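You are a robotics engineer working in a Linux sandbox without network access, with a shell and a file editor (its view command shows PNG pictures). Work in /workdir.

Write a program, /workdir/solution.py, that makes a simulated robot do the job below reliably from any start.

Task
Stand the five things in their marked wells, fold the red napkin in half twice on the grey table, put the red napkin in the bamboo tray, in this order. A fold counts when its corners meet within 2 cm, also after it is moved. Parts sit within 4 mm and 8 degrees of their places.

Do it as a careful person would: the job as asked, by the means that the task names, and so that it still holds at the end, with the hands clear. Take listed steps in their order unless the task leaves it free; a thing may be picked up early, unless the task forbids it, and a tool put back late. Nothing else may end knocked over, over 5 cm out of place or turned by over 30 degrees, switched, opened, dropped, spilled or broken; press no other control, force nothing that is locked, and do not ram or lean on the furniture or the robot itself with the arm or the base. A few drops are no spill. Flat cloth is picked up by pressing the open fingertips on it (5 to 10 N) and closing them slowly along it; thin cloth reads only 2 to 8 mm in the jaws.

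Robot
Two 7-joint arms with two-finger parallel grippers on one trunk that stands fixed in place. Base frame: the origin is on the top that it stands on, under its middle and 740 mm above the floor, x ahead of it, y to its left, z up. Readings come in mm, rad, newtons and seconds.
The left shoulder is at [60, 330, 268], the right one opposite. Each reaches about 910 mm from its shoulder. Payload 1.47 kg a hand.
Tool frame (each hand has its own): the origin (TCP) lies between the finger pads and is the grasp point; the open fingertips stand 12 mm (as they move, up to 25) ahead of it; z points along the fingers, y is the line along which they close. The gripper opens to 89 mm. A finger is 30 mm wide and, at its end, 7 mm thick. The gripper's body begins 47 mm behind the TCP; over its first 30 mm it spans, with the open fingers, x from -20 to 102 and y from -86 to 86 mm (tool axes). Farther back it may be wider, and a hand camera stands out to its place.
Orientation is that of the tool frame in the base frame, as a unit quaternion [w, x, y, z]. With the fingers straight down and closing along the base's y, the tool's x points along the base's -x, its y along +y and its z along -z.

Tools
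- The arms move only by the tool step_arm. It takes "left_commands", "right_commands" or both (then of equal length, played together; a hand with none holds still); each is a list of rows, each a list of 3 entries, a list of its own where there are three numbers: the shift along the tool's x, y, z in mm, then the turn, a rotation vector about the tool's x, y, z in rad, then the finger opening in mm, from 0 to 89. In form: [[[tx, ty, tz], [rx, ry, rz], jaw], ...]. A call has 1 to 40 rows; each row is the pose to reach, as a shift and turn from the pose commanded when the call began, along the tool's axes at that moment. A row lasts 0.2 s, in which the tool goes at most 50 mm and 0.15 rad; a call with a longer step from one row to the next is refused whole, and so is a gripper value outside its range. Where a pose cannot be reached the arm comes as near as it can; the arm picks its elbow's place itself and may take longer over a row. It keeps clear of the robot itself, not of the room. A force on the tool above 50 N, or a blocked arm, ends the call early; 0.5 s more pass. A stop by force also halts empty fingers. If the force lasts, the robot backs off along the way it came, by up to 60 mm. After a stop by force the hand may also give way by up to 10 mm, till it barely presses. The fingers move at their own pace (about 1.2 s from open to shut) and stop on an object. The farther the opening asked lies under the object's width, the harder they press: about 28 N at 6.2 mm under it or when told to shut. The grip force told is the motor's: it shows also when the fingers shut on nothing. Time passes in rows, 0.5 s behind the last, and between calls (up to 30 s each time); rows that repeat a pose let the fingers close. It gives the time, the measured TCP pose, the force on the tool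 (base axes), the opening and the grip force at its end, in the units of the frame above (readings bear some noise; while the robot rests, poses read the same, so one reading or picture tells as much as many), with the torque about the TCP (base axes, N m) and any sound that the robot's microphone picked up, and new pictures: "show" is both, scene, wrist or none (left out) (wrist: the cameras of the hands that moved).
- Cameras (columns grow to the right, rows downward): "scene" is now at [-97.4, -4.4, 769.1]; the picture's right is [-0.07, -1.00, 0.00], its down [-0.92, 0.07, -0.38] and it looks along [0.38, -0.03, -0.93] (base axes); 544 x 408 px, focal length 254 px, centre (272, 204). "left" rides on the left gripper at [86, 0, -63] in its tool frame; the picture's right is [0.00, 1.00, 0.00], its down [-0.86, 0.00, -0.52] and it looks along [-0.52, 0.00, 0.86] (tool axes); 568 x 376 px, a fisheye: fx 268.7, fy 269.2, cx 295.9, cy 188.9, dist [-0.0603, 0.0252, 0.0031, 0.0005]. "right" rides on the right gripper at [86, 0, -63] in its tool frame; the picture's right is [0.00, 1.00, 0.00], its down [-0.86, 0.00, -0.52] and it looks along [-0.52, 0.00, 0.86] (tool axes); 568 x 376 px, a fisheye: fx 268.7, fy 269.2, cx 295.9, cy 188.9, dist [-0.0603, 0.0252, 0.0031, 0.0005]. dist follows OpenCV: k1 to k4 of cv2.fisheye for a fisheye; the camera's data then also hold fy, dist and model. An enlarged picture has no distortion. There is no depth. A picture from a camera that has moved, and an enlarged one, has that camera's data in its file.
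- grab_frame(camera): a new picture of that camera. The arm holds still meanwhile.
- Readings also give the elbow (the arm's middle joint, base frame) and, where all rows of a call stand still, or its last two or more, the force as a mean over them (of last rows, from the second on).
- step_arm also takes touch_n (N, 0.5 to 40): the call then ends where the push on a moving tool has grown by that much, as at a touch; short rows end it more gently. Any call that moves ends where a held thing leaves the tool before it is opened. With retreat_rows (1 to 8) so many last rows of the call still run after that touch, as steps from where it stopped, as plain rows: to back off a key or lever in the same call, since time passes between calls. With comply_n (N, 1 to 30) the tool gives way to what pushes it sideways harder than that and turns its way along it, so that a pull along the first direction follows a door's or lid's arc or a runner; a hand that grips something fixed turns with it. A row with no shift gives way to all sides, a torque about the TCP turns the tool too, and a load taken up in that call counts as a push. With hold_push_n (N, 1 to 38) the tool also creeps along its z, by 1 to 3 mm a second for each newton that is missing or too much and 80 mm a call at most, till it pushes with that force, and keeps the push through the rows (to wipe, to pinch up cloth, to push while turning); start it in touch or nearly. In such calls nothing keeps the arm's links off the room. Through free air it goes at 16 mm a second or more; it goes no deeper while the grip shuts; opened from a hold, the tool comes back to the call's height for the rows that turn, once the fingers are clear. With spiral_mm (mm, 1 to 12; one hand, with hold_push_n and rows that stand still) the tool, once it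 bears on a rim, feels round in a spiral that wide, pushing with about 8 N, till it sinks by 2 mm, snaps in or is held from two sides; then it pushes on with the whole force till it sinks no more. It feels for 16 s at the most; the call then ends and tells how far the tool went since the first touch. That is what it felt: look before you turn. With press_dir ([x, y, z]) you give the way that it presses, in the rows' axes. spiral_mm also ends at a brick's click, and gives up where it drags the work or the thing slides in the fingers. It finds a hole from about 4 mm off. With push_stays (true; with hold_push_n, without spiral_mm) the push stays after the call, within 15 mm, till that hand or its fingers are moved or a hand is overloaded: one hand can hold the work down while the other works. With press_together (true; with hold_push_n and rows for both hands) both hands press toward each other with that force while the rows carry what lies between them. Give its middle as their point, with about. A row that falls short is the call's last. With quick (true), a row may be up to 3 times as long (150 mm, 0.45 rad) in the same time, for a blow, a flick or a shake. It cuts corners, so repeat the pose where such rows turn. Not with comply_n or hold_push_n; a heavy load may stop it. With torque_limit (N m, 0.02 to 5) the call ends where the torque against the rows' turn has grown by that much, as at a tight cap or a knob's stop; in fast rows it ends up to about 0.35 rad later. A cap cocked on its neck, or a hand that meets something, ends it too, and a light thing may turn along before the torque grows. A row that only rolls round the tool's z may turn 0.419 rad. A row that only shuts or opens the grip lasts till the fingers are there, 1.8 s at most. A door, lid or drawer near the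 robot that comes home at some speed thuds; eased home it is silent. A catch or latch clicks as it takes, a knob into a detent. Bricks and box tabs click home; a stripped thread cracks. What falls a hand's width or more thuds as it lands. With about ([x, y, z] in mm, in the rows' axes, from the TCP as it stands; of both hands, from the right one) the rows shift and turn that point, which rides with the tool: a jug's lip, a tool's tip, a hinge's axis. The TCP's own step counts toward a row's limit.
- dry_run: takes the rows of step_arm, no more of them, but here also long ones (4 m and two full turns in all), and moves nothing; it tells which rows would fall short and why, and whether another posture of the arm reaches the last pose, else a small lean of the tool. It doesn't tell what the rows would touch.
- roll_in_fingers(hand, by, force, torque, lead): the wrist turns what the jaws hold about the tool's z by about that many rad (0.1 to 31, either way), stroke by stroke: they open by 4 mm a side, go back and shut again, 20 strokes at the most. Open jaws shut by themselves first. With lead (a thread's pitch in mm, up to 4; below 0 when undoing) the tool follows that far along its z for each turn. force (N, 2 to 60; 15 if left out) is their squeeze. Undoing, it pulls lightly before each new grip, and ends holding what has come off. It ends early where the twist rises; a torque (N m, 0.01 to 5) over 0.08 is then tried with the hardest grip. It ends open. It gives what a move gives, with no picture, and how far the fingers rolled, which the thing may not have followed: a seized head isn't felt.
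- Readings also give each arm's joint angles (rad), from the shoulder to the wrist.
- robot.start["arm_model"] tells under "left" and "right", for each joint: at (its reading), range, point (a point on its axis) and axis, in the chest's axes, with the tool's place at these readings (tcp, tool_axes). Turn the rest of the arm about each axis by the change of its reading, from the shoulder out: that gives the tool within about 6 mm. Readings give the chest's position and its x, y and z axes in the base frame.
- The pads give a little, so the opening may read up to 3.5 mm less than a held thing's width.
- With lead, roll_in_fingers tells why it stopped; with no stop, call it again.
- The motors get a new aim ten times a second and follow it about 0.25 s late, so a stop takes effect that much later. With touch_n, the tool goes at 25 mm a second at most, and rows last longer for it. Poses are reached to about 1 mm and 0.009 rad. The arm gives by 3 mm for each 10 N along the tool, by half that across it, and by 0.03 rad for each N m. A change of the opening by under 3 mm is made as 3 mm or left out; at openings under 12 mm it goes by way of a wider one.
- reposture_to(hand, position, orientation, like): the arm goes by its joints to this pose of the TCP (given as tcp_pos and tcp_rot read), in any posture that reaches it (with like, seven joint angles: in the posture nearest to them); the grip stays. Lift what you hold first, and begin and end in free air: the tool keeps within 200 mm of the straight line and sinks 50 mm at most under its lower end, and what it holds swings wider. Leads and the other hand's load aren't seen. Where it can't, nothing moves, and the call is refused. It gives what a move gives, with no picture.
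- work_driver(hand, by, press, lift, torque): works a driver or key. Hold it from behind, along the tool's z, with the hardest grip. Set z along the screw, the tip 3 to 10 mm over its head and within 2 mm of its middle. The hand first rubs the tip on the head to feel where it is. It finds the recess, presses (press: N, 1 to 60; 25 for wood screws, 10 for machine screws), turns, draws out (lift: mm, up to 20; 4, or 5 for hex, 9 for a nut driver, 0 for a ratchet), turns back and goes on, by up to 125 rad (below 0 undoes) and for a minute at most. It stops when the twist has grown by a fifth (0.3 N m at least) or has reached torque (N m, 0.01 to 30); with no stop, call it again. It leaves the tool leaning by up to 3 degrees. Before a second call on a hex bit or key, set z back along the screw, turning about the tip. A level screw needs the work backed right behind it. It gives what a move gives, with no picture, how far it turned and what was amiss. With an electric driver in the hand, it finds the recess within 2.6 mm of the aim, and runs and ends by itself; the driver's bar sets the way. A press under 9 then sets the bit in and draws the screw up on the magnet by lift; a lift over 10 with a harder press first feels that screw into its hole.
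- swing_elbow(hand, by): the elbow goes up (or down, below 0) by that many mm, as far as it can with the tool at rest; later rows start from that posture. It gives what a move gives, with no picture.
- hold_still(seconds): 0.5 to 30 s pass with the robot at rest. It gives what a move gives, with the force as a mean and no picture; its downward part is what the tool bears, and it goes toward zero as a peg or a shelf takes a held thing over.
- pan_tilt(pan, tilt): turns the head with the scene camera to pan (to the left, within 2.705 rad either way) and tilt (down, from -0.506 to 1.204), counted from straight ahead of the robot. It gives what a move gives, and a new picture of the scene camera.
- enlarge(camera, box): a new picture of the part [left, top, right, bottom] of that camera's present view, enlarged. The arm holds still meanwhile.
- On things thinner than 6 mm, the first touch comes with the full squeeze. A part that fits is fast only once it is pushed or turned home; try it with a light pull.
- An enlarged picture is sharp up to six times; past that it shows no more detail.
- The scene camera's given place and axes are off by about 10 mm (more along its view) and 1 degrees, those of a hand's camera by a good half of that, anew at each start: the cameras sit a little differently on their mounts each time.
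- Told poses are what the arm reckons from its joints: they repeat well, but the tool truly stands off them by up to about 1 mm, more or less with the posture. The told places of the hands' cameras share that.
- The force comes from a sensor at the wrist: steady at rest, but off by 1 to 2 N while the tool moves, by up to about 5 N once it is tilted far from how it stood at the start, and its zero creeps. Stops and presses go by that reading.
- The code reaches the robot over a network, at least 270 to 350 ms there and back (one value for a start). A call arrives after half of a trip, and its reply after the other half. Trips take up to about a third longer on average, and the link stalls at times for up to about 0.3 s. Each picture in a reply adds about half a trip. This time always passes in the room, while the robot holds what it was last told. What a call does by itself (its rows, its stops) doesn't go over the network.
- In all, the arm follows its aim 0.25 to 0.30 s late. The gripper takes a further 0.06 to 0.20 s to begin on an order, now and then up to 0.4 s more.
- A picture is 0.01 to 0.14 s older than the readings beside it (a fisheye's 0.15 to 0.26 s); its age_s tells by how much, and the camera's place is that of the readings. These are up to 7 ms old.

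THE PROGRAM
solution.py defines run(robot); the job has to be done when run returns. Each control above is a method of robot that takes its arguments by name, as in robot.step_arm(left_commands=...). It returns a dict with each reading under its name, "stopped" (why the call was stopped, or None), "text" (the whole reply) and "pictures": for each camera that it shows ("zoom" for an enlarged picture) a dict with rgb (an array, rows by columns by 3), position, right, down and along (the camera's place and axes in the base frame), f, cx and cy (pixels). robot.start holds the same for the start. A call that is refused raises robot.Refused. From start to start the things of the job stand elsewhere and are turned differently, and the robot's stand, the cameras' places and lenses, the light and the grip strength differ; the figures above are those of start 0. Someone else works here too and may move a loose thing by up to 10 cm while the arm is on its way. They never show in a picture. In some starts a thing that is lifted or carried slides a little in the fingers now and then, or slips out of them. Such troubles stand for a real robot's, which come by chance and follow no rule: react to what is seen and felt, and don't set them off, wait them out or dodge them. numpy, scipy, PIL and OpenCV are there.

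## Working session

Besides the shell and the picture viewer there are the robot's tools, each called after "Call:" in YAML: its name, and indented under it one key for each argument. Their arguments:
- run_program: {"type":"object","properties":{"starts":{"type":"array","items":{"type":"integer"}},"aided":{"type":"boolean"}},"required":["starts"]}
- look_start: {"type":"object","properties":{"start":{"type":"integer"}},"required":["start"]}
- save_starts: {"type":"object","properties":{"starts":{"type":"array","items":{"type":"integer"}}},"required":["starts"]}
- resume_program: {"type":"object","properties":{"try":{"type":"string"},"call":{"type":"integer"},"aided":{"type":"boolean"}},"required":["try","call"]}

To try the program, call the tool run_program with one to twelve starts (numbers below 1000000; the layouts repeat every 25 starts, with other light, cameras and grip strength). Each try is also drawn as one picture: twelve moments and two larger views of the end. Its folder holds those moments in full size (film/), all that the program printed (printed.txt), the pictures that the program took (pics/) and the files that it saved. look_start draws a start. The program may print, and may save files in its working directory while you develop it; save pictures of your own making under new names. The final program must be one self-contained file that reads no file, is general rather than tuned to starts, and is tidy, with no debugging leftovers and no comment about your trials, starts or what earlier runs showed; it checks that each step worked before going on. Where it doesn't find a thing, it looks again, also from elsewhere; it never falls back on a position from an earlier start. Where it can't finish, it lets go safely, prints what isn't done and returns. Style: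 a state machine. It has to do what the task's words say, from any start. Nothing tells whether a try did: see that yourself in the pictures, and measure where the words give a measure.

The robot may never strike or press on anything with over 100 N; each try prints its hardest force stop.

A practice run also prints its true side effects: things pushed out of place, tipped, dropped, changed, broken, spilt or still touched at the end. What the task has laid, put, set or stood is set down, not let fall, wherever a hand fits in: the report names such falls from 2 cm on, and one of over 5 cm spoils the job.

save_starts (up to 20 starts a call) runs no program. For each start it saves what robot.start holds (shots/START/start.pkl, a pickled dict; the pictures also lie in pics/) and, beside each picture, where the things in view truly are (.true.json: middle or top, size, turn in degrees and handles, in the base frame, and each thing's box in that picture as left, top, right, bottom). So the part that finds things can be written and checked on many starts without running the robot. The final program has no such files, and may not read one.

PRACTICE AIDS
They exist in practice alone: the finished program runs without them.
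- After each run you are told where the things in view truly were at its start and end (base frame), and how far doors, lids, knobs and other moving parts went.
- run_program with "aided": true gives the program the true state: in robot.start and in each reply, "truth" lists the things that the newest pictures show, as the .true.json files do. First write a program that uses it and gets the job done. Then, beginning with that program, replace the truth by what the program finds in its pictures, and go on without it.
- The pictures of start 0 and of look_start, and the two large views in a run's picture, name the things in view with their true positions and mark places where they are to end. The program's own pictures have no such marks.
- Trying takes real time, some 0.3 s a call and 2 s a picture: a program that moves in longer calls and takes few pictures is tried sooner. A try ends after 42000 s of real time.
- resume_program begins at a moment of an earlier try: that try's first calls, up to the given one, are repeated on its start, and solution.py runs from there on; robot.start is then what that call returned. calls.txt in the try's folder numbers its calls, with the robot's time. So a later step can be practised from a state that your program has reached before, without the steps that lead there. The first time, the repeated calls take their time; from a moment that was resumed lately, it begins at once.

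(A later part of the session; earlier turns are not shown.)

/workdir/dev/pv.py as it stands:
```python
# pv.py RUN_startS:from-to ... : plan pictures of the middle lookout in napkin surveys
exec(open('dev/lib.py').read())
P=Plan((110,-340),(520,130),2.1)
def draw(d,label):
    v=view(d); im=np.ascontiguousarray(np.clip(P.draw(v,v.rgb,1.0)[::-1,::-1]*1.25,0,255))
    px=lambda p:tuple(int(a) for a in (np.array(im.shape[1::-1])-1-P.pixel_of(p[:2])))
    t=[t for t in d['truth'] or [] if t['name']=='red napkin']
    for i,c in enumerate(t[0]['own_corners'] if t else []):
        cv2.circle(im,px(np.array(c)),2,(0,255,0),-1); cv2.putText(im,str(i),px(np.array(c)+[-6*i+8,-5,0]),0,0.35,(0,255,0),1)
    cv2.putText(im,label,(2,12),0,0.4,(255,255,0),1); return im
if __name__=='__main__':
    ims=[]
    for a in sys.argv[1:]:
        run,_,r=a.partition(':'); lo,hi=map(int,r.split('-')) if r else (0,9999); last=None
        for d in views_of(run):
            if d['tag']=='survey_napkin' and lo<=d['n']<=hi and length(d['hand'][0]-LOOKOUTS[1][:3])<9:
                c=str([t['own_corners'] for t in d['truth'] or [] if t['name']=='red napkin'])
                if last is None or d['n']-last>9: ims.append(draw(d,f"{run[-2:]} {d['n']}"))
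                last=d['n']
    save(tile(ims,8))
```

```bash
cd /workdir && cat > dev/t64.py <<'E'
# every first fold: state before, pinch, state after
import re,ast,glob,sys,numpy as np
L=np.linalg.norm
for f in sorted(g for r in sys.argv[1:] for g in glob.glob(f'runs/{r}_*/log.txt')):
    lines=open(f).read().split('\n'); last=None; sq=None; course=None
    for i,l in enumerate(lines):
        if l.startswith('   TRUE'): last=np.array(ast.literal_eval(re.search(r'\[\[.*\]\]',l).group(0)),float)
        if l.startswith('   square'): sq=np.array(ast.literal_eval(re.search(r'\[\[.*?\]\]',l).group(0)),float)
        if l.startswith('   pinch half'):
            P=ast.literal_eval(l[l.index('{'):]); a,b=np.array(P['left'][0]),np.array(P['right'][0])
            nxt=[x for x in lines[i+1:i+8] if x.startswith('   TRUE') or x.startswith('Trouble')]
            if not nxt or nxt[0].startswith('Tr'): continue
            c=np.array(ast.literal_eval(re.search(r'\[\[.*\]\]',nxt[0]).group(0)),float)
            q=[x for x in lines[i+1:i+8] if x.startswith('   square')][0]
            u=(b-a)/L(b-a); v=np.array([-u[1],u[0]]); m=(a+b)/2
            out=''
            for name,su,sv in (('Llow',-1,-1),('Lup',-1,1),('Rlow',1,-1),('Rup',1,1)):
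                k=np.argmin(L(last[:,:2]-(m+166*su*u+166*sv*v),axis=1)); e=L(sq-last[k,:2],axis=1).min()
                out+=f" {name} was {e:2.0f}/{last[k,2]:2.0f} -> {c[k,0]-308-166*su:3.0f},{c[k,1]-np.sort(c[:,1])[2]:3.0f},{c[k,2]:2.0f} |"
            print(f[5:8],f[14:-8].ljust(2),course.ljust(4),'y' if abs(u[1])>0.7 else 'x',out,'stray',re.search(r'stray (\S+)',q)[1])
        elif l.startswith('   pinch '): course=l.split()[1]
E
python3 dev/t64.py 057 058 060 062 064
```

```text
058 0  edge y  Llow was  6/ 1 ->  -6, -2, 1 | Lup was  4/ 1 ->  -4,  3, 1 | Rlow was  7/ 1 ->  -4,  0, 1 | Rup was  9/ 7 ->  -6,  0, 2 | stray 5.7
058 13 edge y  Llow was  2/ 2 ->   0,  0, 1 | Lup was  4/ 4 ->   0,  0, 5 | Rlow was  9/ 1 ->   0, -2, 1 | Rup was  7/ 3 ->  -1,  0, 5 | stray 5.7
058 16 edge y  Llow was  8/ 1 ->  -9, -4, 1 | Lup was 10/12 ->   0, -4,14 | Rlow was  8/ 1 ->  -6,  0, 1 | Rup was  7/ 1 ->  -1,  1, 1 | stray 8.8
058 19 edge y  Llow was  5/ 1 ->  -7, -3, 1 | Lup was  3/ 5 ->  -4,  2, 7 | Rlow was  9/ 1 ->  -4, -2, 1 | Rup was  4/ 1 ->   2,  0, 1 | stray 4.6
058 9  edge y  Llow was  5/ 1 ->  -3, -1, 1 | Lup was  1/ 1 ->  -5,  2, 2 | Rlow was 12/ 1 ->  -3,  0, 1 | Rup was  9/11 ->  -5,  0,11 | stray 4.9
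060 36 y    y  Llow was  7/ 1 ->  -7,  0, 1 | Lup was  1/ 4 ->  -1,  3, 5 | Rlow was  4/ 2 ->  -3, -2, 1 | Rup was  4/ 1 ->   0,  0, 2 | stray 5.3
060 36 edge y  Llow was  8/ 1 ->  -5, -2, 1 | Lup was  3/ 1 ->  -3,  1, 3 | Rlow was  8/ 3 ->  -6, -1, 1 | Rup was  8/ 1 ->   3,  0, 2 | stray 5.4
060 37 edge y  Llow was  7/ 1 ->  -5, -3, 1 | Lup was  1/ 1 ->  -5,  0, 3 | Rlow was  8/ 1 ->  -1, -3, 1 | Rup was  8/ 1 ->  -8,  0, 1 | stray 8.2
060 41 edge y  Llow was  8/ 1 ->  -4,  0, 1 | Lup was  4/ 1 ->  -2,  1, 2 | Rlow was 11/ 1 ->  -2, -1, 1 | Rup was  8/ 1 ->  -3,  0, 1 | stray 7.9
060 42 edge y  Llow was  6/ 8 ->  -4, -2, 1 | Lup was  3/ 1 ->  -6,  1, 3 | Rlow was 12/ 1 ->  -1,  0, 1 | Rup was  5/ 5 ->  -1,  0, 7 | stray 5.6
060 43 edge y  Llow was  4/ 1 -> -17,-15, 1 | Lup was  3/ 1 ->   0, -3, 1 | Rlow was  8/ 2 -> -16,  0, 1 | Rup was  5/ 6 ->  -1,  1,10 | stray 16.7
060 45 edge y  Llow was  2/ 2 ->  -2,  1, 1 | Lup was  6/ 1 ->   1,  0, 2 | Rlow was  7/ 1 ->   1, -1, 1 | Rup was  9/11 ->  -4, -3,12 | stray 8.1
062 47 edge y  Llow was  7/ 1 ->  -6, -2, 1 | Lup was  3/ 2 ->  -2,  2, 1 | Rlow was  9/ 2 ->  -6,  0, 1 | Rup was  7/ 1 ->   0, -1, 1 | stray 5.7
062 48 edge y  Llow was  6/ 1 ->  -5, -2, 1 | Lup was  2/ 1 ->  -7,  0, 1 | Rlow was 12/ 1 ->  -5, -1, 1 | Rup was  8/ 1 ->  -7,  0, 1 | stray 7.2
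062 49 edge y  Llow was  3/ 1 -> -15,  1, 1 | Lup was 12/10 ->  12,  0,11 | Rlow was 11/ 2 -> -32,-37, 2 | Rup was 11/11 ->  -1, -8, 6 | stray 13.8
062 51 y    y  Llow was 13/ 1 ->   0,  0, 1 | Lup was  4/ 1 ->  -7,  3, 2 | Rlow was  7/ 5 ->   5, -6, 1 | Rup was  3/ 1 ->  -4, -2, 5 | stray 7.6
062 52 y    y  Llow was  6/ 1 ->   0, -1, 1 | Lup was  2/ 1 ->  -7,  0, 2 | Rlow was  9/ 1 ->   1, -5, 1 | Rup was  1/ 1 ->  -3,  0, 2 | stray 8.1
062 54 y    y  Llow was  2/ 1 ->  -3,  0, 1 | Lup was  4/ 1 ->  -9,  2, 1 | Rlow was  9/ 1 ->   1, -1, 4 | Rup was  6/ 1 ->  -8,  0, 3 | stray 6.7
062 55 edge y  Llow was  5/ 1 ->  -8, -2, 1 | Lup was  6/ 1 ->   2, -2, 4 | Rlow was  7/ 1 ->  -7,  0, 1 | Rup was  7/ 3 ->  -2,  1, 6 | stray 7.7
062 56 edge y  Llow was  3/ 1 -> -11, -6, 1 | Lup was  7/ 1 ->   5,  0, 1 | Rlow was  5/ 1 ->  -6, -2, 1 | Rup was  6/ 1 ->  -2,  1, 1 | stray 8.8
062 58 edge x  Llow was 11/ 1 ->  -1,  0, 1 | Lup was  4/ 1 ->  -8,  6, 1 | Rlow was  5/ 1 ->   1,  0, 1 | Rup was 14/13 -> -12, -1,12 | stray 7.7
064 59 edge y  Llow was  6/ 1 ->   0,  0, 1 | Lup was  3/ 1 ->  -7,  2, 1 | Rlow was 11/ 1 ->   0,-14, 1 | Rup was  7/ 1 -> -25,-16, 1 | stray 19.0
064 59 edge y  Llow was  3/ 1 -> -10,-13, 1 | Lup was  3/ 1 ->  15,-11, 1 | Rlow was  9/ 2 ->  -6,  0, 1 | Rup was  6/ 3 ->  -1,  1, 3 | stray 19.1
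064 60 edge y  Llow was  4/ 2 -> -11, -8, 1 | Lup was  2/ 1 ->   1, -3, 3 | Rlow was  4/ 1 ->  -6,  0, 1 | Rup was  5/ 1 ->   0,  3, 1 | stray 11.9
064 61 edge y  Llow was  6/ 1 ->  84, 14, 8 | Lup was  1/ 4 ->  95,  0, 7 | Rlow was  7/ 2 ->  44,-48,-43 | Rup was  6/ 1 ->  46,-48,-49 | stray 22.9
064 62 edge y  Llow was  8/ 2 ->  -3,  0, 1 | Lup was  3/ 2 ->  -4,  0, 5 | Rlow was 10/ 1 ->  -3,  0, 1 | Rup was  8/ 1 ->  -2,  1, 1 | stray 6.9
064 63 edge y  Llow was 10/ 1 ->  -2,  0, 1 | Lup was  2/ 2 ->  -3, -1, 8 | Rlow was 10/ 1 ->   3,  0, 1 | Rup was 10/ 7 ->  -4, -1, 8 | stray 6.8
064 64 edge y  Llow was  7/ 1 ->  -9, -5, 1 | Lup was 12/12 ->   1,  0,11 | Rlow was  8/ 2 -> -28,-21, 1 | Rup was 10/ 1 -> -11,  2, 2 | stray 11.6
064 65 edge y  Llow was  6/ 2 ->   4,-12, 1 | Lup was  4/ 1 ->   3, -9, 1 | Rlow was 14/ 2 ->   6,  0, 1 | Rup was  8/ 1 ->   2,  1, 1 | stray 13.4
064 65 edge y  Llow was  6/ 1 -> 138,-16,14 | Lup was  4/ 1 -> 151, -6,12 | Rlow was 14/ 3 ->  25,  3,-85 | Rup was  8/ 1 ->  33,  0,-100 | stray 27.9
064 67 edge y  Llow was  5/ 1 ->  -8, -5, 1 | Lup was  4/ 6 ->  -2, -6, 6 | Rlow was 10/ 1 -> -11,  0, 1 | Rup was  4/ 1 ->  -1,  2, 1 | stray 8.6
064 68 edge y  Llow was  4/ 1 ->  -4, -4, 1 | Lup was  7/ 1 ->   3,  1, 2 | Rlow was  3/ 1 ->   0, -5, 1 | Rup was  4/ 1 ->   3,  0, 2 | stray 5.7
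064 69 edge x  Llow was  6/ 1 ->  -4, -1, 1 | Lup was 23/ 1 ->   1,  0, 1 | Rlow was  6/ 2 ->  -1,  0, 8 | Rup was  1/ 1 -> -30, -6, 2 | stray 7.5
064 70 edge y  Llow was  6/ 1 ->  -9, -6, 1 | Lup was  2/ 1 ->  -4,  0, 2 | Rlow was 12/ 1 -> -10,  0, 1 | Rup was  5/ 1 ->   0,  0, 2 | stray 5.9
```

```bash
cd /workdir && N=12 COLS=6 CELL=1.7 python3 dev/pv3.py 064 66 && cp pics/a.png pics/b.png && FROM=9 N=6 COLS=6 CELL=1.7 python3 dev/pv3.py 064 59 60 61 65 && python3 -c "
import cv2,numpy as np
cv2.imwrite('pics/a.png',np.vstack([cv2.imread('pics/b.png'),cv2.imread('pics/a.png')]))"
```

```text
(no output)
```

View /workdir/pics/a.png

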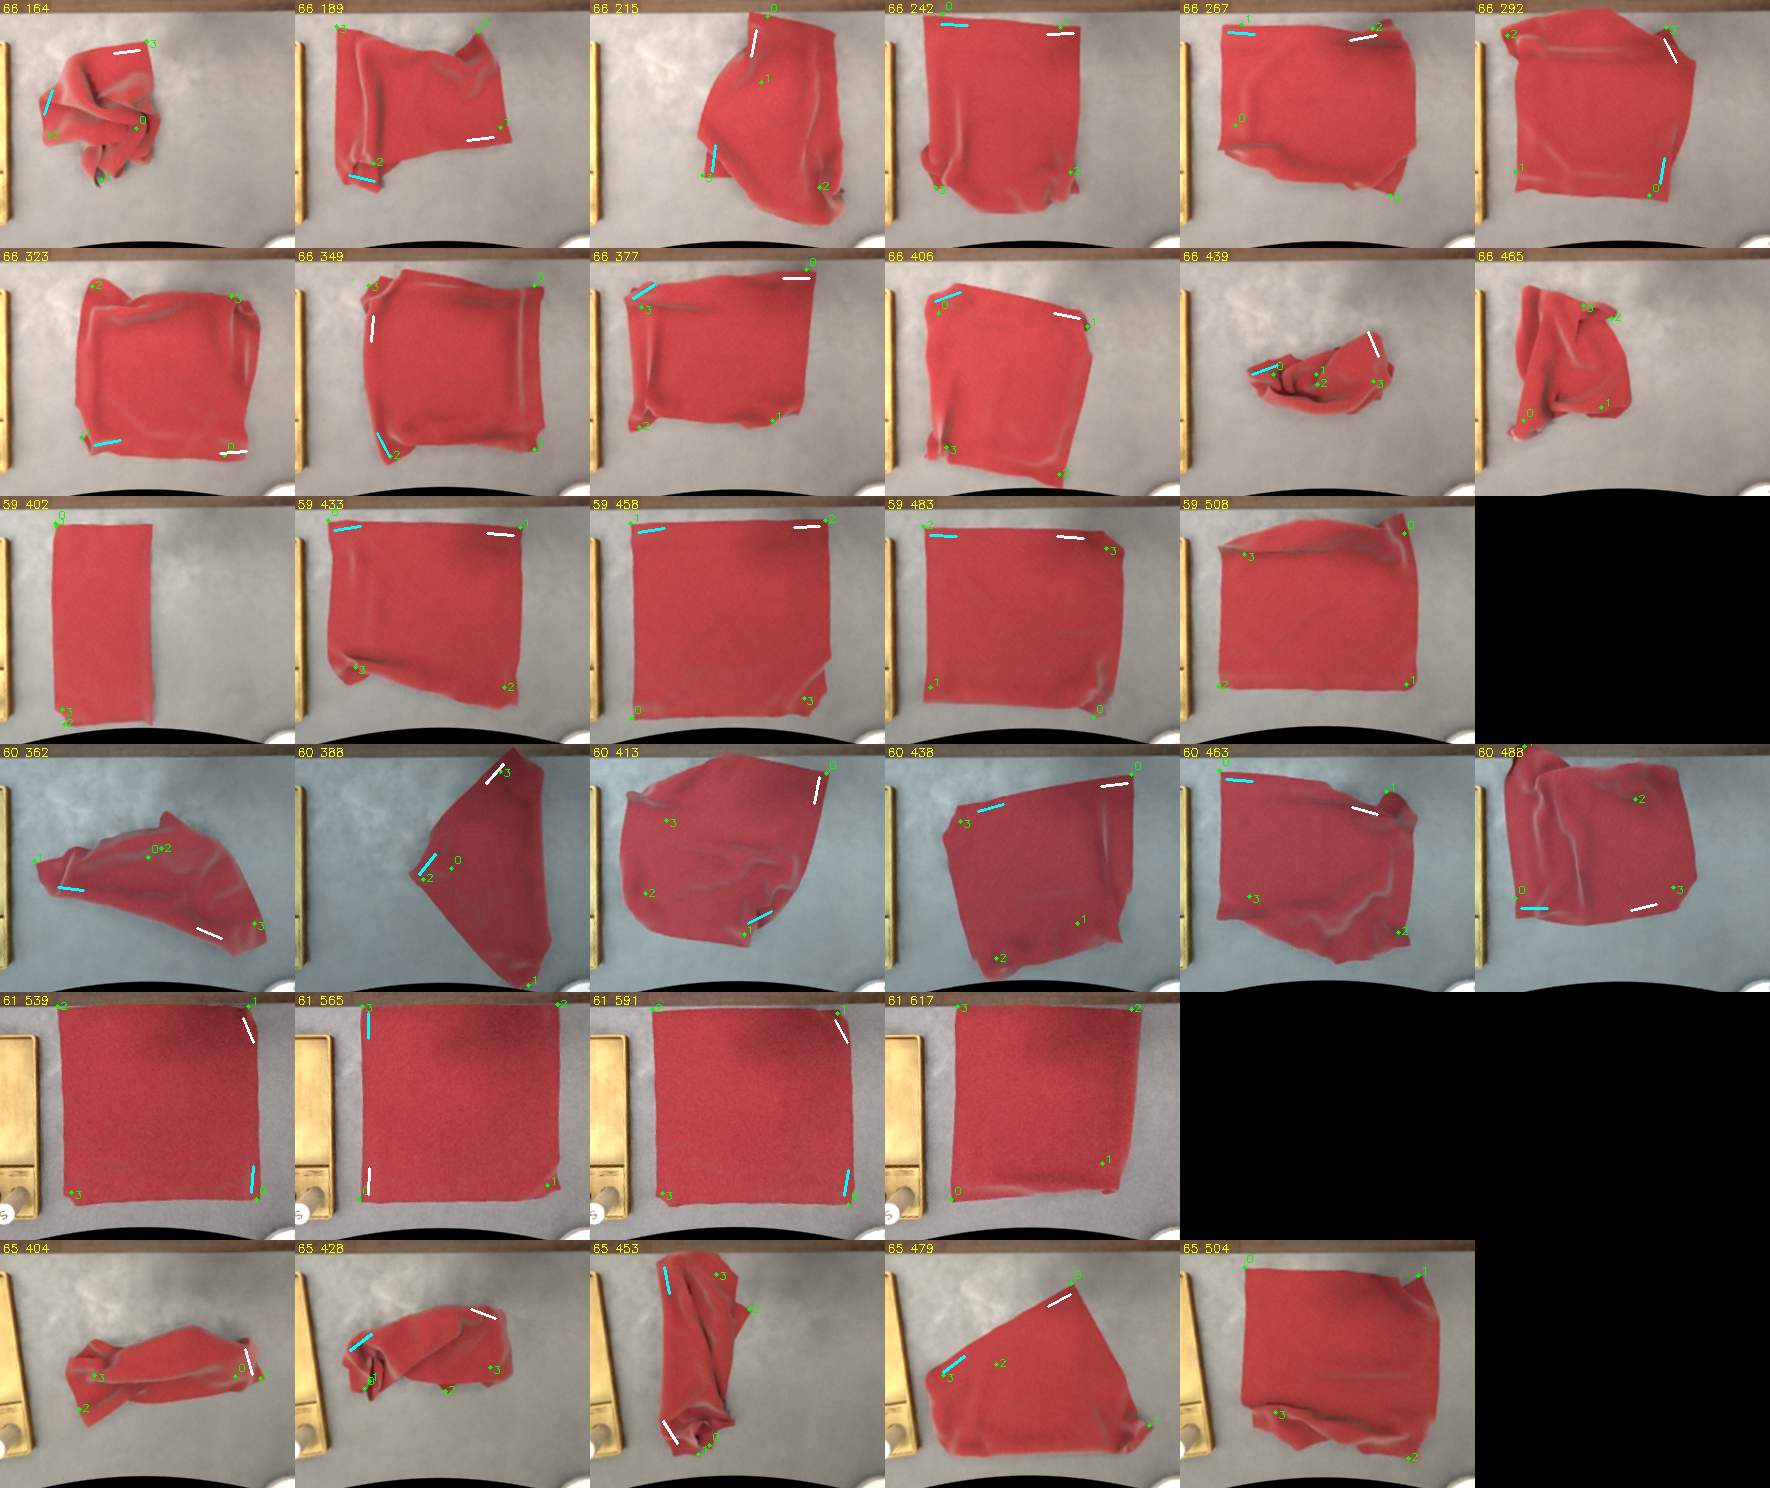

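```bash
cd /workdir && wc -l src/* && cat src/a_motion.py
```

```text
   419 src/a_motion.py
   228 src/b_vision.py
   214 src/c_things.py
   219 src/d_cloth.py
   382 src/e_hands.py
   603 src/f_job.py
  2065 total
from collections import Counter
from dataclasses import dataclass, replace
from functools import lru_cache
from itertools import combinations, islice, permutations, product

import cv2
import numpy as np
from scipy.optimize import least_squares
from scipy.spatial.transform import Rotation

PI = np.pi
HANDS = ("left", "right")
UP = np.array([0.0, 0.0, 1.0])

# Lengths are in mm and angles in rad, in the base frame. A hand's pose is the array
# [x, y, z, heading, pitch, roll]: heading is the way its camera side faces. A positive pitch
# swings the fingers from straight down toward that way, a positive roll to the left of it.

WALL_X = -115.0         # no part of an arm's axis goes farther back than this
FOOT_ROOM = 74.0        # the hand stays this far from the axis of an arm's foot
FINGERTIP = 23.5        # nearly shut fingertips stand this far ahead of the TCP
GIVE = 0.3              # of an arm along its tool, for each newton
HOVER = 170.0           # at this height a hand is clear of all that stands on the table
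LEFT_PARK = np.array([0, -0.1, -0.8, 2.0, 0, 1.3, -2.0])    # joint angles, clear of the tray


class Trouble(Exception):
    """A step did not work out."""


# ---------------------------------------------------------------- geometry

def unit(angle):
    return np.array([np.cos(angle), np.sin(angle)])


def angle_of(vector):
    return float(np.arctan2(vector[1], vector[0]))


def wrap(angle):
    return (angle + PI) % (2 * PI) - PI


def length(vector):
    return np.linalg.norm(vector, axis=-1)


def turned(points, angle):
    """Plane points turned about the origin."""
    c, s = np.cos(angle), np.sin(angle)
    return np.asarray(points) @ np.array([[c, s], [-s, c]])


def at_height(points, z):
    points = np.asarray(points, float)
    return np.concatenate([points, np.zeros(points.shape[:-1] + (1,)) + z], axis=-1)


def ring(count):
    return unit(np.arange(count) * 2 * PI / count).T


def matrix_of(rotvec):
    return cv2.Rodrigues(np.asarray(rotvec, float))[0]


def rotvec_of(matrix):
    return Rotation.from_matrix(matrix).as_rotvec()


def pose_of(xy, z, heading, pitch=0.0, roll=0.0):
    return np.array([xy[0], xy[1], z, heading, pitch, roll], float)


def axes_of(pose):
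    """The tool's axes as the columns of a matrix."""
    (c, s), (cp, sp), (cr, sr) = unit(pose[3:]).T
    pitched = np.array([[cp * c, s, sp * c], [cp * s, -c, sp * s], [sp, 0.0, -cp]])
    return pitched @ [[1, 0, 0], [0, cr, -sr], [0, sr, cr]]


def raised(pose, by):
    return pose + [0, 0, by, 0, 0, 0]


def hovering(pose):
    return raised(pose, max(0.0, HOVER - pose[2]))


def shifted(pose, by):
    return pose + [by[0], by[1], 0, 0, 0, 0]


def steps_between(start, goal, stride, turn=0.14):
    """Poses from after start up to goal, at most stride and turn apart."""
    change = goal - start
    count = int(np.ceil(max(length(change[:3]) / stride, length(change[3:]) / turn, 1)))
    return [start + change * (i + 1) / count for i in range(count)]


def finger_length(opening):
    """How far the fingertips stand ahead of the TCP."""
    return FINGERTIP - 11.5 * (opening / 89) ** 2.6


@lru_cache
def hand_points(opening):
    """Points all over the fingers, knuckles, camera and the body's near end, in the tool frame."""
    half = opening / 2
    parts = [((-15, 15), (half, half + 8), (6, FINGERTIP)),
             ((-15, 15), (half, half + 13), (-20, 5)),
             ((-15, 15), (half, half + 20), (-33, -20)),
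             ((-15, 15), (half, half + 32), (-47, -34)),
             ((-20, 20), (0, max(half + 42, 60)), (-77, -47)),
             ((30, 102), (0, 22), (-85, -45)),
             ((-42, 42), (0, 55), (-140, -80))]
    points = []
    for part in parts:
        lines = [np.linspace(a, b, int(np.ceil((b - a) / 11)) + 1) for a, b in part]
        points.append(np.stack(np.meshgrid(*lines), -1).reshape(-1, 3))
    points = np.vstack(points)
    return np.vstack([points, points * [1, -1, 1]])


def paced(starts, goals, stride):
    """Straight tracks of equal length that bring each hand through its goals, all in step."""
    tracks = {hand: [starts[hand]] for hand in goals}
    for stage in zip(*goals.values()):
        count = max(len(steps_between(track[-1], goal, stride)) for track, goal in zip(tracks.values(), stage))
        for track, goal in zip(tracks.values(), stage):
            track += list(np.linspace(track[-1], goal, count + 1)[1:])
    return {hand: track[1:] for hand, track in tracks.items()}


# ---------------------------------------------------------------- arms

HAND_BALLS = np.array([[0, 0, 0, 25], [0, 28, -55, 32], [0, -28, -55, 32], [70, 0, -65, 36],
                       [0, 0, -110, 48], [0, 0, -180, 48], [0, 0, -240, 32]])   # middle and radius, in the tool frame
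MAST_BALLS = np.array([[-15, 0, z, 50] for z in (30, 100, 170)])    # the same for the head's mast


def room_between(one, other):
    """The least room between two sets of balls."""
    return (length(one[:, None, :3] - other[:, :3]) - one[:, 3:] - other[:, 3]).min()


class Arm:
    """Kinematics of one arm, to foresee where its joints and its elbow will go."""

    def __init__(self, model, chest):
        self.zero = np.array(model["at"])
        self.low, self.high = np.array(model["range"]).T
        self.points = np.array(model["point"]) + chest
        self.axes = np.array(model["axis"]) / length(model["axis"])[:, None]
        self.tcp = np.array(model["tcp"]) + chest
        self.tool = np.array(model["tool_axes"]).T
        self.foot = self.points[0, :2]

    def forward(self, joints):
        """The TCP, the tool's axes, and a point and the direction of each joint's axis."""
        turn, shift = np.eye(3), np.zeros(3)
        points, axes = np.empty((7, 3)), np.empty((7, 3))
        for i in range(7):
            points[i], axes[i] = turn @ self.points[i] + shift, turn @ self.axes[i]
            step = matrix_of(axes[i] * (joints[i] - self.zero[i]))
            turn, shift = step @ turn, step @ (shift - points[i]) + points[i]
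        return turn @ self.tcp + shift, turn @ self.tool, points, axes

    def solve(self, pose, joints, free=np.ones(7), rounds=10):
        """Joint angles for the pose by least change of the free joints, or None."""
        want, usable = axes_of(pose), free
        for _ in range(rounds):
            tcp, tool, points, axes = self.forward(joints)
            error = np.r_[(pose[:3] - tcp) / 300, cv2.Rodrigues(want @ tool.T)[0].ravel()]
            if np.abs(error).max() < 2e-3:
                return joints
            jacobian = np.vstack([np.cross(axes, tcp - points).T / 300, axes.T]) * usable
            change = jacobian.T @ np.linalg.solve(jacobian @ jacobian.T + 1e-4 * np.eye(6), error)
            wanted = joints + change / max(1.0, 2 * np.abs(change).max())
            joints = np.clip(wanted, self.low + 0.05, self.high - 0.05)
            usable = usable * (joints == wanted)
        return None

    def is_sound(self, joints):
        """Whether there is such a posture and its elbow is off the wall."""
        return joints is not None and self.forward(joints)[2][2:5, 0].min() > WALL_X

    def posture(self, pose):
        """Joint angles for the pose with the elbow as straight up as it can be, or None."""
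        wrist = pose[:3] - 247 * axes_of(pose)[:, 2]
        bearing, side = angle_of(wrist[:2] - self.foot), np.sign(self.axes[0, 2])
        seed = np.array([side * bearing, 0, 0, 2.0, 0, 1.1, side * wrap(bearing - pose[3])])
        joints = self.solve(pose, seed, np.array([1, 1, 0, 1, 1, 1, 1]), 30)
        joints = self.solve(pose, seed, rounds=30) if joints is None else joints
        return joints if self.is_sound(joints) else None

    def follow(self, joints, poses):
        """Joint angles after the poses are followed in turn; None if that is unsound."""
        for pose in poses:
            joints = self.solve(pose, joints)
            if not self.is_sound(joints):
                return None
        return joints

    def meets_wall(self, joints, poses):
        """Whether following the poses would swing the elbow back toward the wall."""
        limit = min(WALL_X - 20, self.forward(joints)[2][2:5, 0].min() - 5)
        for pose in poses:
            joints = self.solve(pose, joints)
            if joints is None or self.forward(joints)[2][2:5, 0].min() < limit:
                return joints is not None
        return False

    def foot_room(self, pose, opening):
        """How near the hand comes to the axis of its own arm's foot."""
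        return length((hand_points(opening) @ axes_of(pose).T + pose[:3])[:, :2] - self.foot).min()

    def balls(self, joints):
        """Balls that fill the arm and its hand, as rows of middle and radius."""
        tcp, tool, points, _ = self.forward(joints)
        links = [np.linspace(points[a], points[b], 6) for a, b in ((1, 3), (3, 5))]
        column = np.linspace(at_height(self.foot, 0), points[1], 5)
        return np.vstack([np.c_[np.vstack([column, *links]), np.full(17, 48)],
                          np.c_[HAND_BALLS[:, :3] @ tool.T + tcp, HAND_BALLS[:, 3]]])

    def elbow_lean(self, joints):
        """How far the elbow stands beside the upright plane through shoulder and wrist."""
        points = self.forward(joints)[2][:, :2] - self.foot
        return abs(turned(points[3], -angle_of(points[4]))[1])


class Rig:
    """The robot's controls in terms of poses in the base frame."""

    def __init__(self, robot):
        self.robot = robot
        self.reading = robot.start
        chest = np.array(robot.start["chest position"])
        self.arms = {hand: Arm(robot.start["arm_model"][hand], chest) for hand in HANDS}
        self.jaw = {hand: min(89.0, self.gap(hand)) for hand in HANDS}
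        self.aim = {hand: self.measured(hand) for hand in HANDS}
        self.fix = {camera: np.zeros(6) for camera in HANDS + ("scene",)}

    def gap(self, hand):
        return float(self.reading[hand + "_finger_gap"])

    def force(self, hand):
        return np.array(self.reading[hand + "_force"], float)

    def joints(self, hand):
        return np.array(self.reading[hand + "_joint angles"], float)

    def measured(self, hand):
        w, x, y, z = self.reading[hand + "_tcp_rot"]
        return (np.array(self.reading[hand + "_tcp_pos"], float),
                Rotation.from_quat([x, y, z, w]).as_matrix())

    def pose(self, hand):
        """The pose last commanded."""
        place, axes = self.aim[hand]
        return np.r_[place, angle_of(axes[:, 0]), np.arcsin(axes[2, 0]), np.arctan2(-axes[2, 1], -axes[2, 2])]

    def rows(self, hand, poses, jaws):
        place, axes = self.aim[hand]
        return [[(axes.T @ (pose[:3] - place)).tolist(),
                 rotvec_of(axes.T @ axes_of(pose)).tolist(), float(jaw)]
                for pose, jaw in zip(poses, jaws)]

    def play(self, tracks, jaws=None, **options):
        """Plays a list of poses for each hand, together. Returns why it stopped, or None.

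        jaws gives a hand one opening, or one for each pose.
        """
        if any(self.arms[hand].meets_wall(self.joints(hand), poses) for hand, poses in tracks.items()):
            return "an elbow would meet the wall"
        count = max(len(poses) for poses in tracks.values())
        jaws = {hand: np.zeros(count) + (jaws or {}).get(hand, self.jaw[hand]) for hand in tracks}
        first = 0
        while first < count:
            last = min(count, first + 40)
            while max(abs(poses[last - 1][3] - poses[first][3]) for poses in tracks.values()) > 2.7:
                last -= 1
            commands = {hand + "_commands": self.rows(hand, poses[first:last], jaws[hand][first:last])
                        for hand, poses in tracks.items()}
            self.reading = self.robot.step_arm(**commands, **options)
            stopped = self.reading["stopped"]
            for hand, poses in tracks.items():
                self.jaw[hand] = float(jaws[hand][last - 1])
                self.aim[hand] = poses[last - 1][:3].copy(), axes_of(poses[last - 1])
                if "hold_push_n" in options and not stopped:
                    self.aim[hand][0][2] = self.measured(hand)[0][2] - GIVE * self.force(hand)[2]
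                elif stopped or self.lag(hand) > 6:
                    self.aim[hand] = self.measured(hand)
            if stopped:
                return stopped
            first = last
        return None

    def lag(self, hand):
        return float(length(self.measured(hand)[0] - self.aim[hand][0]))

    def lines(self, goals, stride=45.0):
        """Tracks in straight lines through each hand's goals, turning the short way to the first."""
        starts = {hand: self.pose(hand) for hand in goals}
        for hand, start in starts.items():
            start[3] = goals[hand][0][3] + wrap(start[3] - goals[hand][0][3])
        return paced(starts, goals, stride)

    def move(self, goals, stride=45.0, jaw=None):
        """Moves the hands in straight lines through their goals, and checks that they arrive."""
        stopped = self.play(self.lines(goals, stride), None if jaw is None else dict.fromkeys(goals, jaw))
        if stopped or any(length(self.measured(hand)[0] - poses[-1][:3]) > 6 for hand, poses in goals.items()):
            raise Trouble(stopped or "a hand fell short of its goal")

    def feel(self, goals, stride, force):
        """Moves the hands slowly toward their goals. Returns whether they met something."""
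        return bool(self.play(self.lines(goals, stride), touch_n=force))

    def set_jaws(self, hands, opening):
        self.play({hand: [self.pose(hand)] for hand in hands}, dict.fromkeys(hands, opening))

    def reaches(self, goals):
        """Whether the robot itself finds each hand's goals in reach, taken in turn."""
        commands = {hand + "_commands": self.rows(hand, poses, [self.jaw[hand]] * len(poses))
                    for hand, poses in goals.items()}
        return "short" not in self.robot.dry_run(**commands)["text"]

    def can_follow(self, hand, goals):
        """Whether an arm can take its hand through the goals from its present posture, and stay sound."""
        poses = self.lines({hand: goals})[hand]
        return self.arms[hand].follow(self.joints(hand), poses) is not None and self.reaches({hand: goals})

    def room_along(self, goals, obstacles):
        """The least room between the arms while the hands go through their goals.

        It is below zero where an arm cannot follow, or meets the robot or a ball given as an obstacle.
        """
        tracks = paced({hand: poses[0] for hand, poses in goals.items()}, goals, 70)
        joints = {hand: self.arms[hand].posture(poses[0]) for hand, poses in goals.items()}
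        room = np.inf
        for stage in zip(*tracks.values()):
            for hand, pose in zip(tracks, stage):
                if joints[hand] is not None:
                    joints[hand] = self.arms[hand].follow(joints[hand], [pose])
                if joints[hand] is None or self.arms[hand].foot_room(pose, 44) < FOOT_ROOM:
                    return -np.inf
            arms = [self.arms[hand].balls(joints[hand]) for hand in joints]
            room = min([room] + [room_between(*pair) for pair in combinations(arms, 2)])
            if room < 0 or room_between(np.vstack(arms), np.vstack([obstacles, MAST_BALLS])) < 0:
                return -np.inf
        return room

    def repose(self, hand, joints):
        """Brings an arm into a posture by its joints, through free air."""
        place, axes = self.arms[hand].forward(joints)[:2]
        x, y, z, w = Rotation.from_matrix(axes).as_quat()
        try:
            self.reading = self.robot.reposture_to(hand=hand, position=place.tolist(),
                                                   orientation=[w, x, y, z], like=joints.tolist())
        except self.robot.Refused as refusal:
            raise Trouble(f"the {hand} arm cannot change its posture: {refusal}")
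        self.aim[hand] = place, axes
        if self.reading["stopped"] or self.lag(hand) > 6:
            self.aim[hand] = self.measured(hand)
            raise Trouble(f"the {hand} arm did not arrive")

    def park_left(self):
        """Takes the left arm out of the way; where no way is found, from a little farther to the left."""
        for attempts_left in (3, 2, 1, 0) if np.abs(self.joints("left") - LEFT_PARK).max() > 0.3 else ():
            try:
                return self.repose("left", LEFT_PARK)
            except Trouble:
                if not attempts_left:
                    raise
                self.play(self.lines({"left": [self.pose("left") + (15, 90, 40, 0, 0, 0)]}))

    def route(self, hand, goal):
        """A straight way to the goal that keeps the arm sound and its elbow up, or None."""
        arm, poses = self.arms[hand], self.lines({hand: [goal]})[hand]
        joints = arm.follow(self.joints(hand), poses)
        return poses if joints is not None and arm.elbow_lean(joints) < 90 else None

    def travel(self, hand, goal, jaw=None):
        """Takes an empty hand to a pose in free air: straight if it can, else by its joints."""
        poses = self.route(hand, goal)
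        if poses is None or self.play({hand: poses}, None if jaw is None else {hand: jaw}) \
                or length(self.measured(hand)[0] - goal[:3]) > 6:
            joints = self.arms[hand].posture(goal)
            if joints is None:
                raise Trouble(f"the {hand} hand cannot reach its goal")
            self.repose(hand, joints)
            if jaw is not None and abs(jaw - self.gap(hand)) > 2:
                self.set_jaws([hand], jaw)

    def look(self, camera, around=None):
        """A new picture at rest: the whole view, or enlarged so that it just holds the points."""
        self.reading = self.robot.hold_still(seconds=0.5)
        if around is None:
            picture = self.robot.grab_frame(camera=camera)["pictures"][camera]
        else:
            whole = self.foreseen(camera)
            pixels = whole.project(np.asarray(around, float))
            size = np.array(whole.rgb.shape[1::-1])
            box = np.r_[np.clip(pixels.min(0), 0, size - 20), np.clip(pixels.max(0) + 1, 20, size)]
            picture = self.robot.enlarge(camera=camera, box=[int(v) for v in box])["pictures"]["zoom"]
        return View(picture, self.fix[camera], self.hand_of(camera))

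    def hand_of(self, camera):
        return (*self.measured(camera), self.gap(camera)) if camera in HANDS else None

    def foreseen(self, camera):
        """The camera's view from where it is now, with the picture taken at the start."""
        picture = dict(self.robot.start["pictures"][camera])
        if camera in HANDS:
            place, axes = self.measured(camera)
            picture["position"] = place + axes @ CAMERA_PLACE
            picture["right"], picture["down"], picture["along"] = CAMERA_AXES @ axes.T
        return View(picture, self.fix[camera])
```

```bash
cd /workdir && cat src/d_cloth.py
```

```text
# ---------------------------------------------------------------- the napkin

CLOTH_PLAN = Plan((20, -520), (560, 480), 1.0)
OUTLINE_STEP = 2.0
SIDE = 332.0            # of the open napkin
LAYER = 1.0             # what the jaws read for each layer of it


def redness_of(view):
    """Above zero where a pixel has the napkin's colour; yellow and brown stay below."""
    shades = shades_of(view)
    return shades[..., 1] + np.minimum(shades[..., 2], 0.1)


def evenly(loop, step):
    """A closed line, drawn anew with points about step apart."""
    loop = np.vstack([loop, loop[:1]])
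    run = np.r_[0, np.cumsum(length(np.diff(loop, axis=0)))]
    stops = np.linspace(0, run[-1], int(run[-1] / step), endpoint=False)
    return np.stack([np.interp(stops, run, loop[:, k]) for k in (0, 1)], -1)


def area_of(loop):
    """The area within a closed line; below zero if it runs clockwise."""
    return cv2.contourArea(np.asarray(loop, np.float32), True)


def red_patches(view, z):
    """1 for each cell of the plan that shows the napkin's colour at that height."""
    red = CLOTH_PLAN.draw(view, redness_of(view) * view.open_part(), z)
    level = np.clip(0.45 * cv2.dilate(red, np.ones((7, 7))), 0.17, 0.6)
    return cv2.morphologyEx((red > level).astype(np.uint8), cv2.MORPH_CLOSE, np.ones((3, 3)))


def has_moved(view, outline, height):
    """Whether the napkin, at most that high, shows well beyond the outline that it had."""
    outside = np.ones(CLOTH_PLAN.places.shape[:2], np.uint8)
    cv2.fillPoly(outside, [CLOTH_PLAN.pixel_of(outline).round().astype(np.int32)], 0)
    distance, places = cv2.distanceTransform(outside, cv2.DIST_L2, 3), CLOTH_PLAN.places
    rays = [places + (view.place[:2] - places) * z / view.place[2] for z in np.linspace(0, height, 4)]
    beyond = np.min([cv2.remap(distance, CLOTH_PLAN.pixel_of(ray).astype(np.float32), None, 1) for ray in rays], 0)
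    return np.sum(red_patches(view, 0.0) & (beyond > 8) & (beyond < 60)) > 600


def napkin_outline(view, z=1.0):
    """The outline of the largest red patch at that height, anticlockwise, or None."""
    loops = cv2.findContours(red_patches(view, z), cv2.RETR_EXTERNAL, cv2.CHAIN_APPROX_NONE)[0]
    loop = max(loops, key=cv2.contourArea, default=None)
    if loop is None or cv2.contourArea(loop) < 8000:
        return None
    loop = evenly(CLOTH_PLAN.place_of(loop[:, 0]), OUTLINE_STEP)
    return loop if area_of(loop) > 0 else loop[::-1]


def fit_line(points):
    """A point on the best line, its direction from the first point on, and the points' scatter."""
    middle = points.mean(0)
    way = np.linalg.svd(points - middle, full_matrices=False)[2][0]
    way = way * np.sign(way @ (points[-1] - points[0]))
    return middle, way, float(np.std((points - middle) @ [-way[1], way[0]]))


def crossing(one, other):
    """Where two lines meet, each given as a point and a direction."""
    along = np.linalg.lstsq(np.array([one[1], -other[1]]).T, other[0] - one[0], rcond=None)[0]
    return one[0] + along[0] * one[1]


def distances(points, loop):
    return length(points[:, None] - loop).min(1)


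@dataclass
class Tip:
    """A place where the outline juts out. trust is 1 for a flat, square corner of the cloth."""
    place: np.ndarray
    edges: dict     # the ways in which the outline runs on (1) and back (-1) from it
    trust: float
    index: int      # in the outline


def bends_of(outline, span):
    """How far the outline turns to the left at each point, between chords of that many steps."""
    before, after = outline - np.roll(outline, span, 0), np.roll(outline, -span, 0) - outline
    return wrap(np.arctan2(after[:, 1], after[:, 0]) - np.arctan2(before[:, 1], before[:, 0]))


def tips_of(outline, others):
    """The outline's tips. The outlines from other views part from it where the cloth is raised."""
    bend, tips = bends_of(outline, 10), []
    while len(tips) < 8 and bend.max() > 0.3:
        best = bend.argmax()
        near = np.roll(outline, 20 - best, 0)[:41]
        bend[np.arange(best - 20, best + 21) % len(bend)] = 0
        arrival, departure = fit_line(near[:17]), fit_line(near[-17:])
        skew = wrap(angle_of(departure[1]) - angle_of(arrival[1])) - PI / 2
        bluntness = distances(crossing(arrival, departure)[None], near)[0]
        parallax = np.mean([distances(near[10:31], other).mean() for other in others])
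        doubts = np.array([skew / 0.3, bluntness / 5, max(arrival[2], departure[2]) / 1.2, parallax / 2])
        place = crossing(arrival, departure) if bluntness < 6 else near[20]
        edges = {1: angle_of(departure[1]), -1: angle_of(-arrival[1])}
        tips.append(Tip(place, edges, 1 / (1 + doubts @ doubts / 2), best))
    return tips


def stretch(outline, first, second):
    """The part of the outline from one tip on to another."""
    return np.roll(outline, -first.index, 0)[:(second.index - first.index) % len(outline)]


def likely_edges(outline, tips):
    """Pairs of tips, in their order on the outline; those most like the ends of one edge come first:
    sure tips, a side's length apart, with no notch between them."""
    def likeness(pair):
        bends = stretch(bends_of(outline, 6), *pair)
        misfit, notches = len(bends) * OUTLINE_STEP - SIDE, np.maximum(-bends[10:-10], 0).sum() / 6
        return (np.sqrt(pair[0].trust * pair[1].trust) * (0.05 + 1 / (1 + (misfit / 30) ** 2))
                / (1 + (notches / 0.6) ** 2))

    pairs = [pair for pair in permutations(tips, 2) if 170 < length(pair[0].place - pair[1].place) < SIDE + 15]
    return sorted(pairs, key=likeness, reverse=True)


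def smooth_sides(outline, tips):
    """Pairs of tips between which a whole side of the napkin lies straight, with the next sides
    running off square. Each comes with how far the outline strays from that."""
    sides = []
    for first, second in permutations(tips, 2):
        run = second.place - first.place
        if abs(length(run) - SIDE) < 16 and len(stretch(outline, first, second)) * OUTLINE_STEP < 1.2 * SIDE:
            inward = turned(run, PI / 2) / 4
            bends = (first.place + inward, first.place, second.place, second.place + inward)
            stray = distances(np.vstack([np.linspace(a, b, 12) for a, b in zip(bends, bends[1:])]), outline).max()
            sides.append((stray + abs(length(run) - SIDE) / 2, first, second))
    return [side for side in sides if side[0] < 24]


def square_of(outline):
    """The four corners, anticlockwise, of the four-sided figure that best fits the outline,
    and how far the outline strays from it."""
    box = cv2.boxPoints(cv2.minAreaRect(outline.astype(np.float32))).astype(float)
    corners = box if area_of(box) > 0 else box[::-1]
    for _ in range(2):
        ends = [length(outline - corner).argmin() for corner in corners]
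        sides = [np.roll(outline, -a, 0)[:(b - a) % len(outline)] for a, b in zip(ends, np.roll(ends, -1))]
        if min(len(side) for side in sides) < 25:
            return corners, np.inf
        lines = [fit_line(side[3:-3]) for side in sides]
        corners = np.array([crossing(lines[i - 1], lines[i]) for i in range(4)])
    frame = evenly(corners, OUTLINE_STEP)
    return corners, max(distances(outline, frame).max(), distances(frame, outline).max())


def blemish(outline, corner, neighbours):
    """How far the outline stays off a corner, or waves along the sides next to it."""
    near = outline[length(outline - corner) < 60] - corner
    worst = length(near).min(initial=60)
    for neighbour in neighbours:
        along, across = turned(near, -angle_of(neighbour - corner)).T
        beside = across[along > np.maximum(np.abs(across), 8)]
        worst = max(worst, np.ptp(beside) if len(beside) else np.inf)
    return worst


def lies_open(outline, stroked, slack):
    """Whether the outline is the whole napkin's, with no corner turned in.

    Front corners that were stroked over the table's edge hide no fold, though they may curl up a little.
    """
    corners, stray = square_of(outline)
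    sides = length(corners - np.roll(corners, 1, 0))
    allowed = 8.7 + 4 * stroked * (corners[:, 0] > corners[:, 0].mean())
    blemishes = [blemish(outline, corners[i], corners[[i - 1, i - 3]]) for i in range(4)]
    return max(stray - 13, np.abs(sides - SIDE).max() - 11, *(blemishes - allowed)) < slack


def middle_lines(outline, tips):
    """The ends of the lines that halve the napkin, measured off from sides that lie smooth; the surest first."""
    half, found = int(SIDE / 2 / OUTLINE_STEP), []
    for _, first, second in smooth_sides(outline, tips):
        sides = (np.roll(outline[::-1], first.index, 0)[:half + 15], np.roll(outline, -second.index, 0)[:half + 15])
        lines = [fit_line(points[3:-3]) for points in (stretch(outline, first, second), *sides)]
        flaws = np.array([(length(second.place - first.place) - SIDE) / 12,
                          *[line[2] / 3 for line in lines], *[lines[0][1] @ line[1] / 0.12 for line in lines[1:]],
                          *[0.25 / tip.trust for tip in (first, second)]])
        ends = [side[np.abs(length(side - tip.place) - SIDE / 2).argmin()]
                for side, tip in zip(sides, (first, second))]
        if np.abs(flaws).max() < 1:
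            found.append((flaws @ flaws, np.array(ends)))
    return [ends for _, ends in sorted(found, key=lambda entry: entry[0])]


def folded_corners(outline, folds, front):
    """The outline's corners if it has the shape that so many folds give, or None.

    The first two are the right and the left end of the short side that lies farthest ahead.
    A front side that droops over the table's edge is put where it would lie if it were level.
    """
    corners, stray = square_of(outline)
    sides = length(corners - np.roll(corners, -1, 0))
    corners = np.roll(corners, -max(range(4), key=lambda i: (corners[i] + corners[i - 3])[0] * (sides[i] < 250)), 0)
    runs, drooping = corners[:2] - corners[:1:-1], corners[:2, 0] > front - 5
    lacks = SIDE / folds + 1 - length(runs)
    widths = length(corners[::2] - corners[1::2]) - SIDE / 2 - 2
    if stray > 12 + 6 * drooping.any() or np.abs(widths).max() > 14 or np.any(np.abs(lacks) > 14 + 40 * drooping):
        return None
    corners[:2] += runs * (np.maximum(lacks, 0) / length(runs))[:, None]
    return corners


def edges_at(outline, corner):
    """The x and the y at which the outline's two edges run close by a corner."""
    near, far = np.abs(outline - corner).T, np.abs(outline - corner).T[::-1]
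    parts = [line[mask] for line, mask in zip(outline.T, (near < 22) & (far > near + 6) & (far < 45))]
    if min(len(part) for part in parts) < 4:
        raise Trouble("the napkin's corner is not where it was seen")
    return np.array([np.median(part) for part in parts])
```

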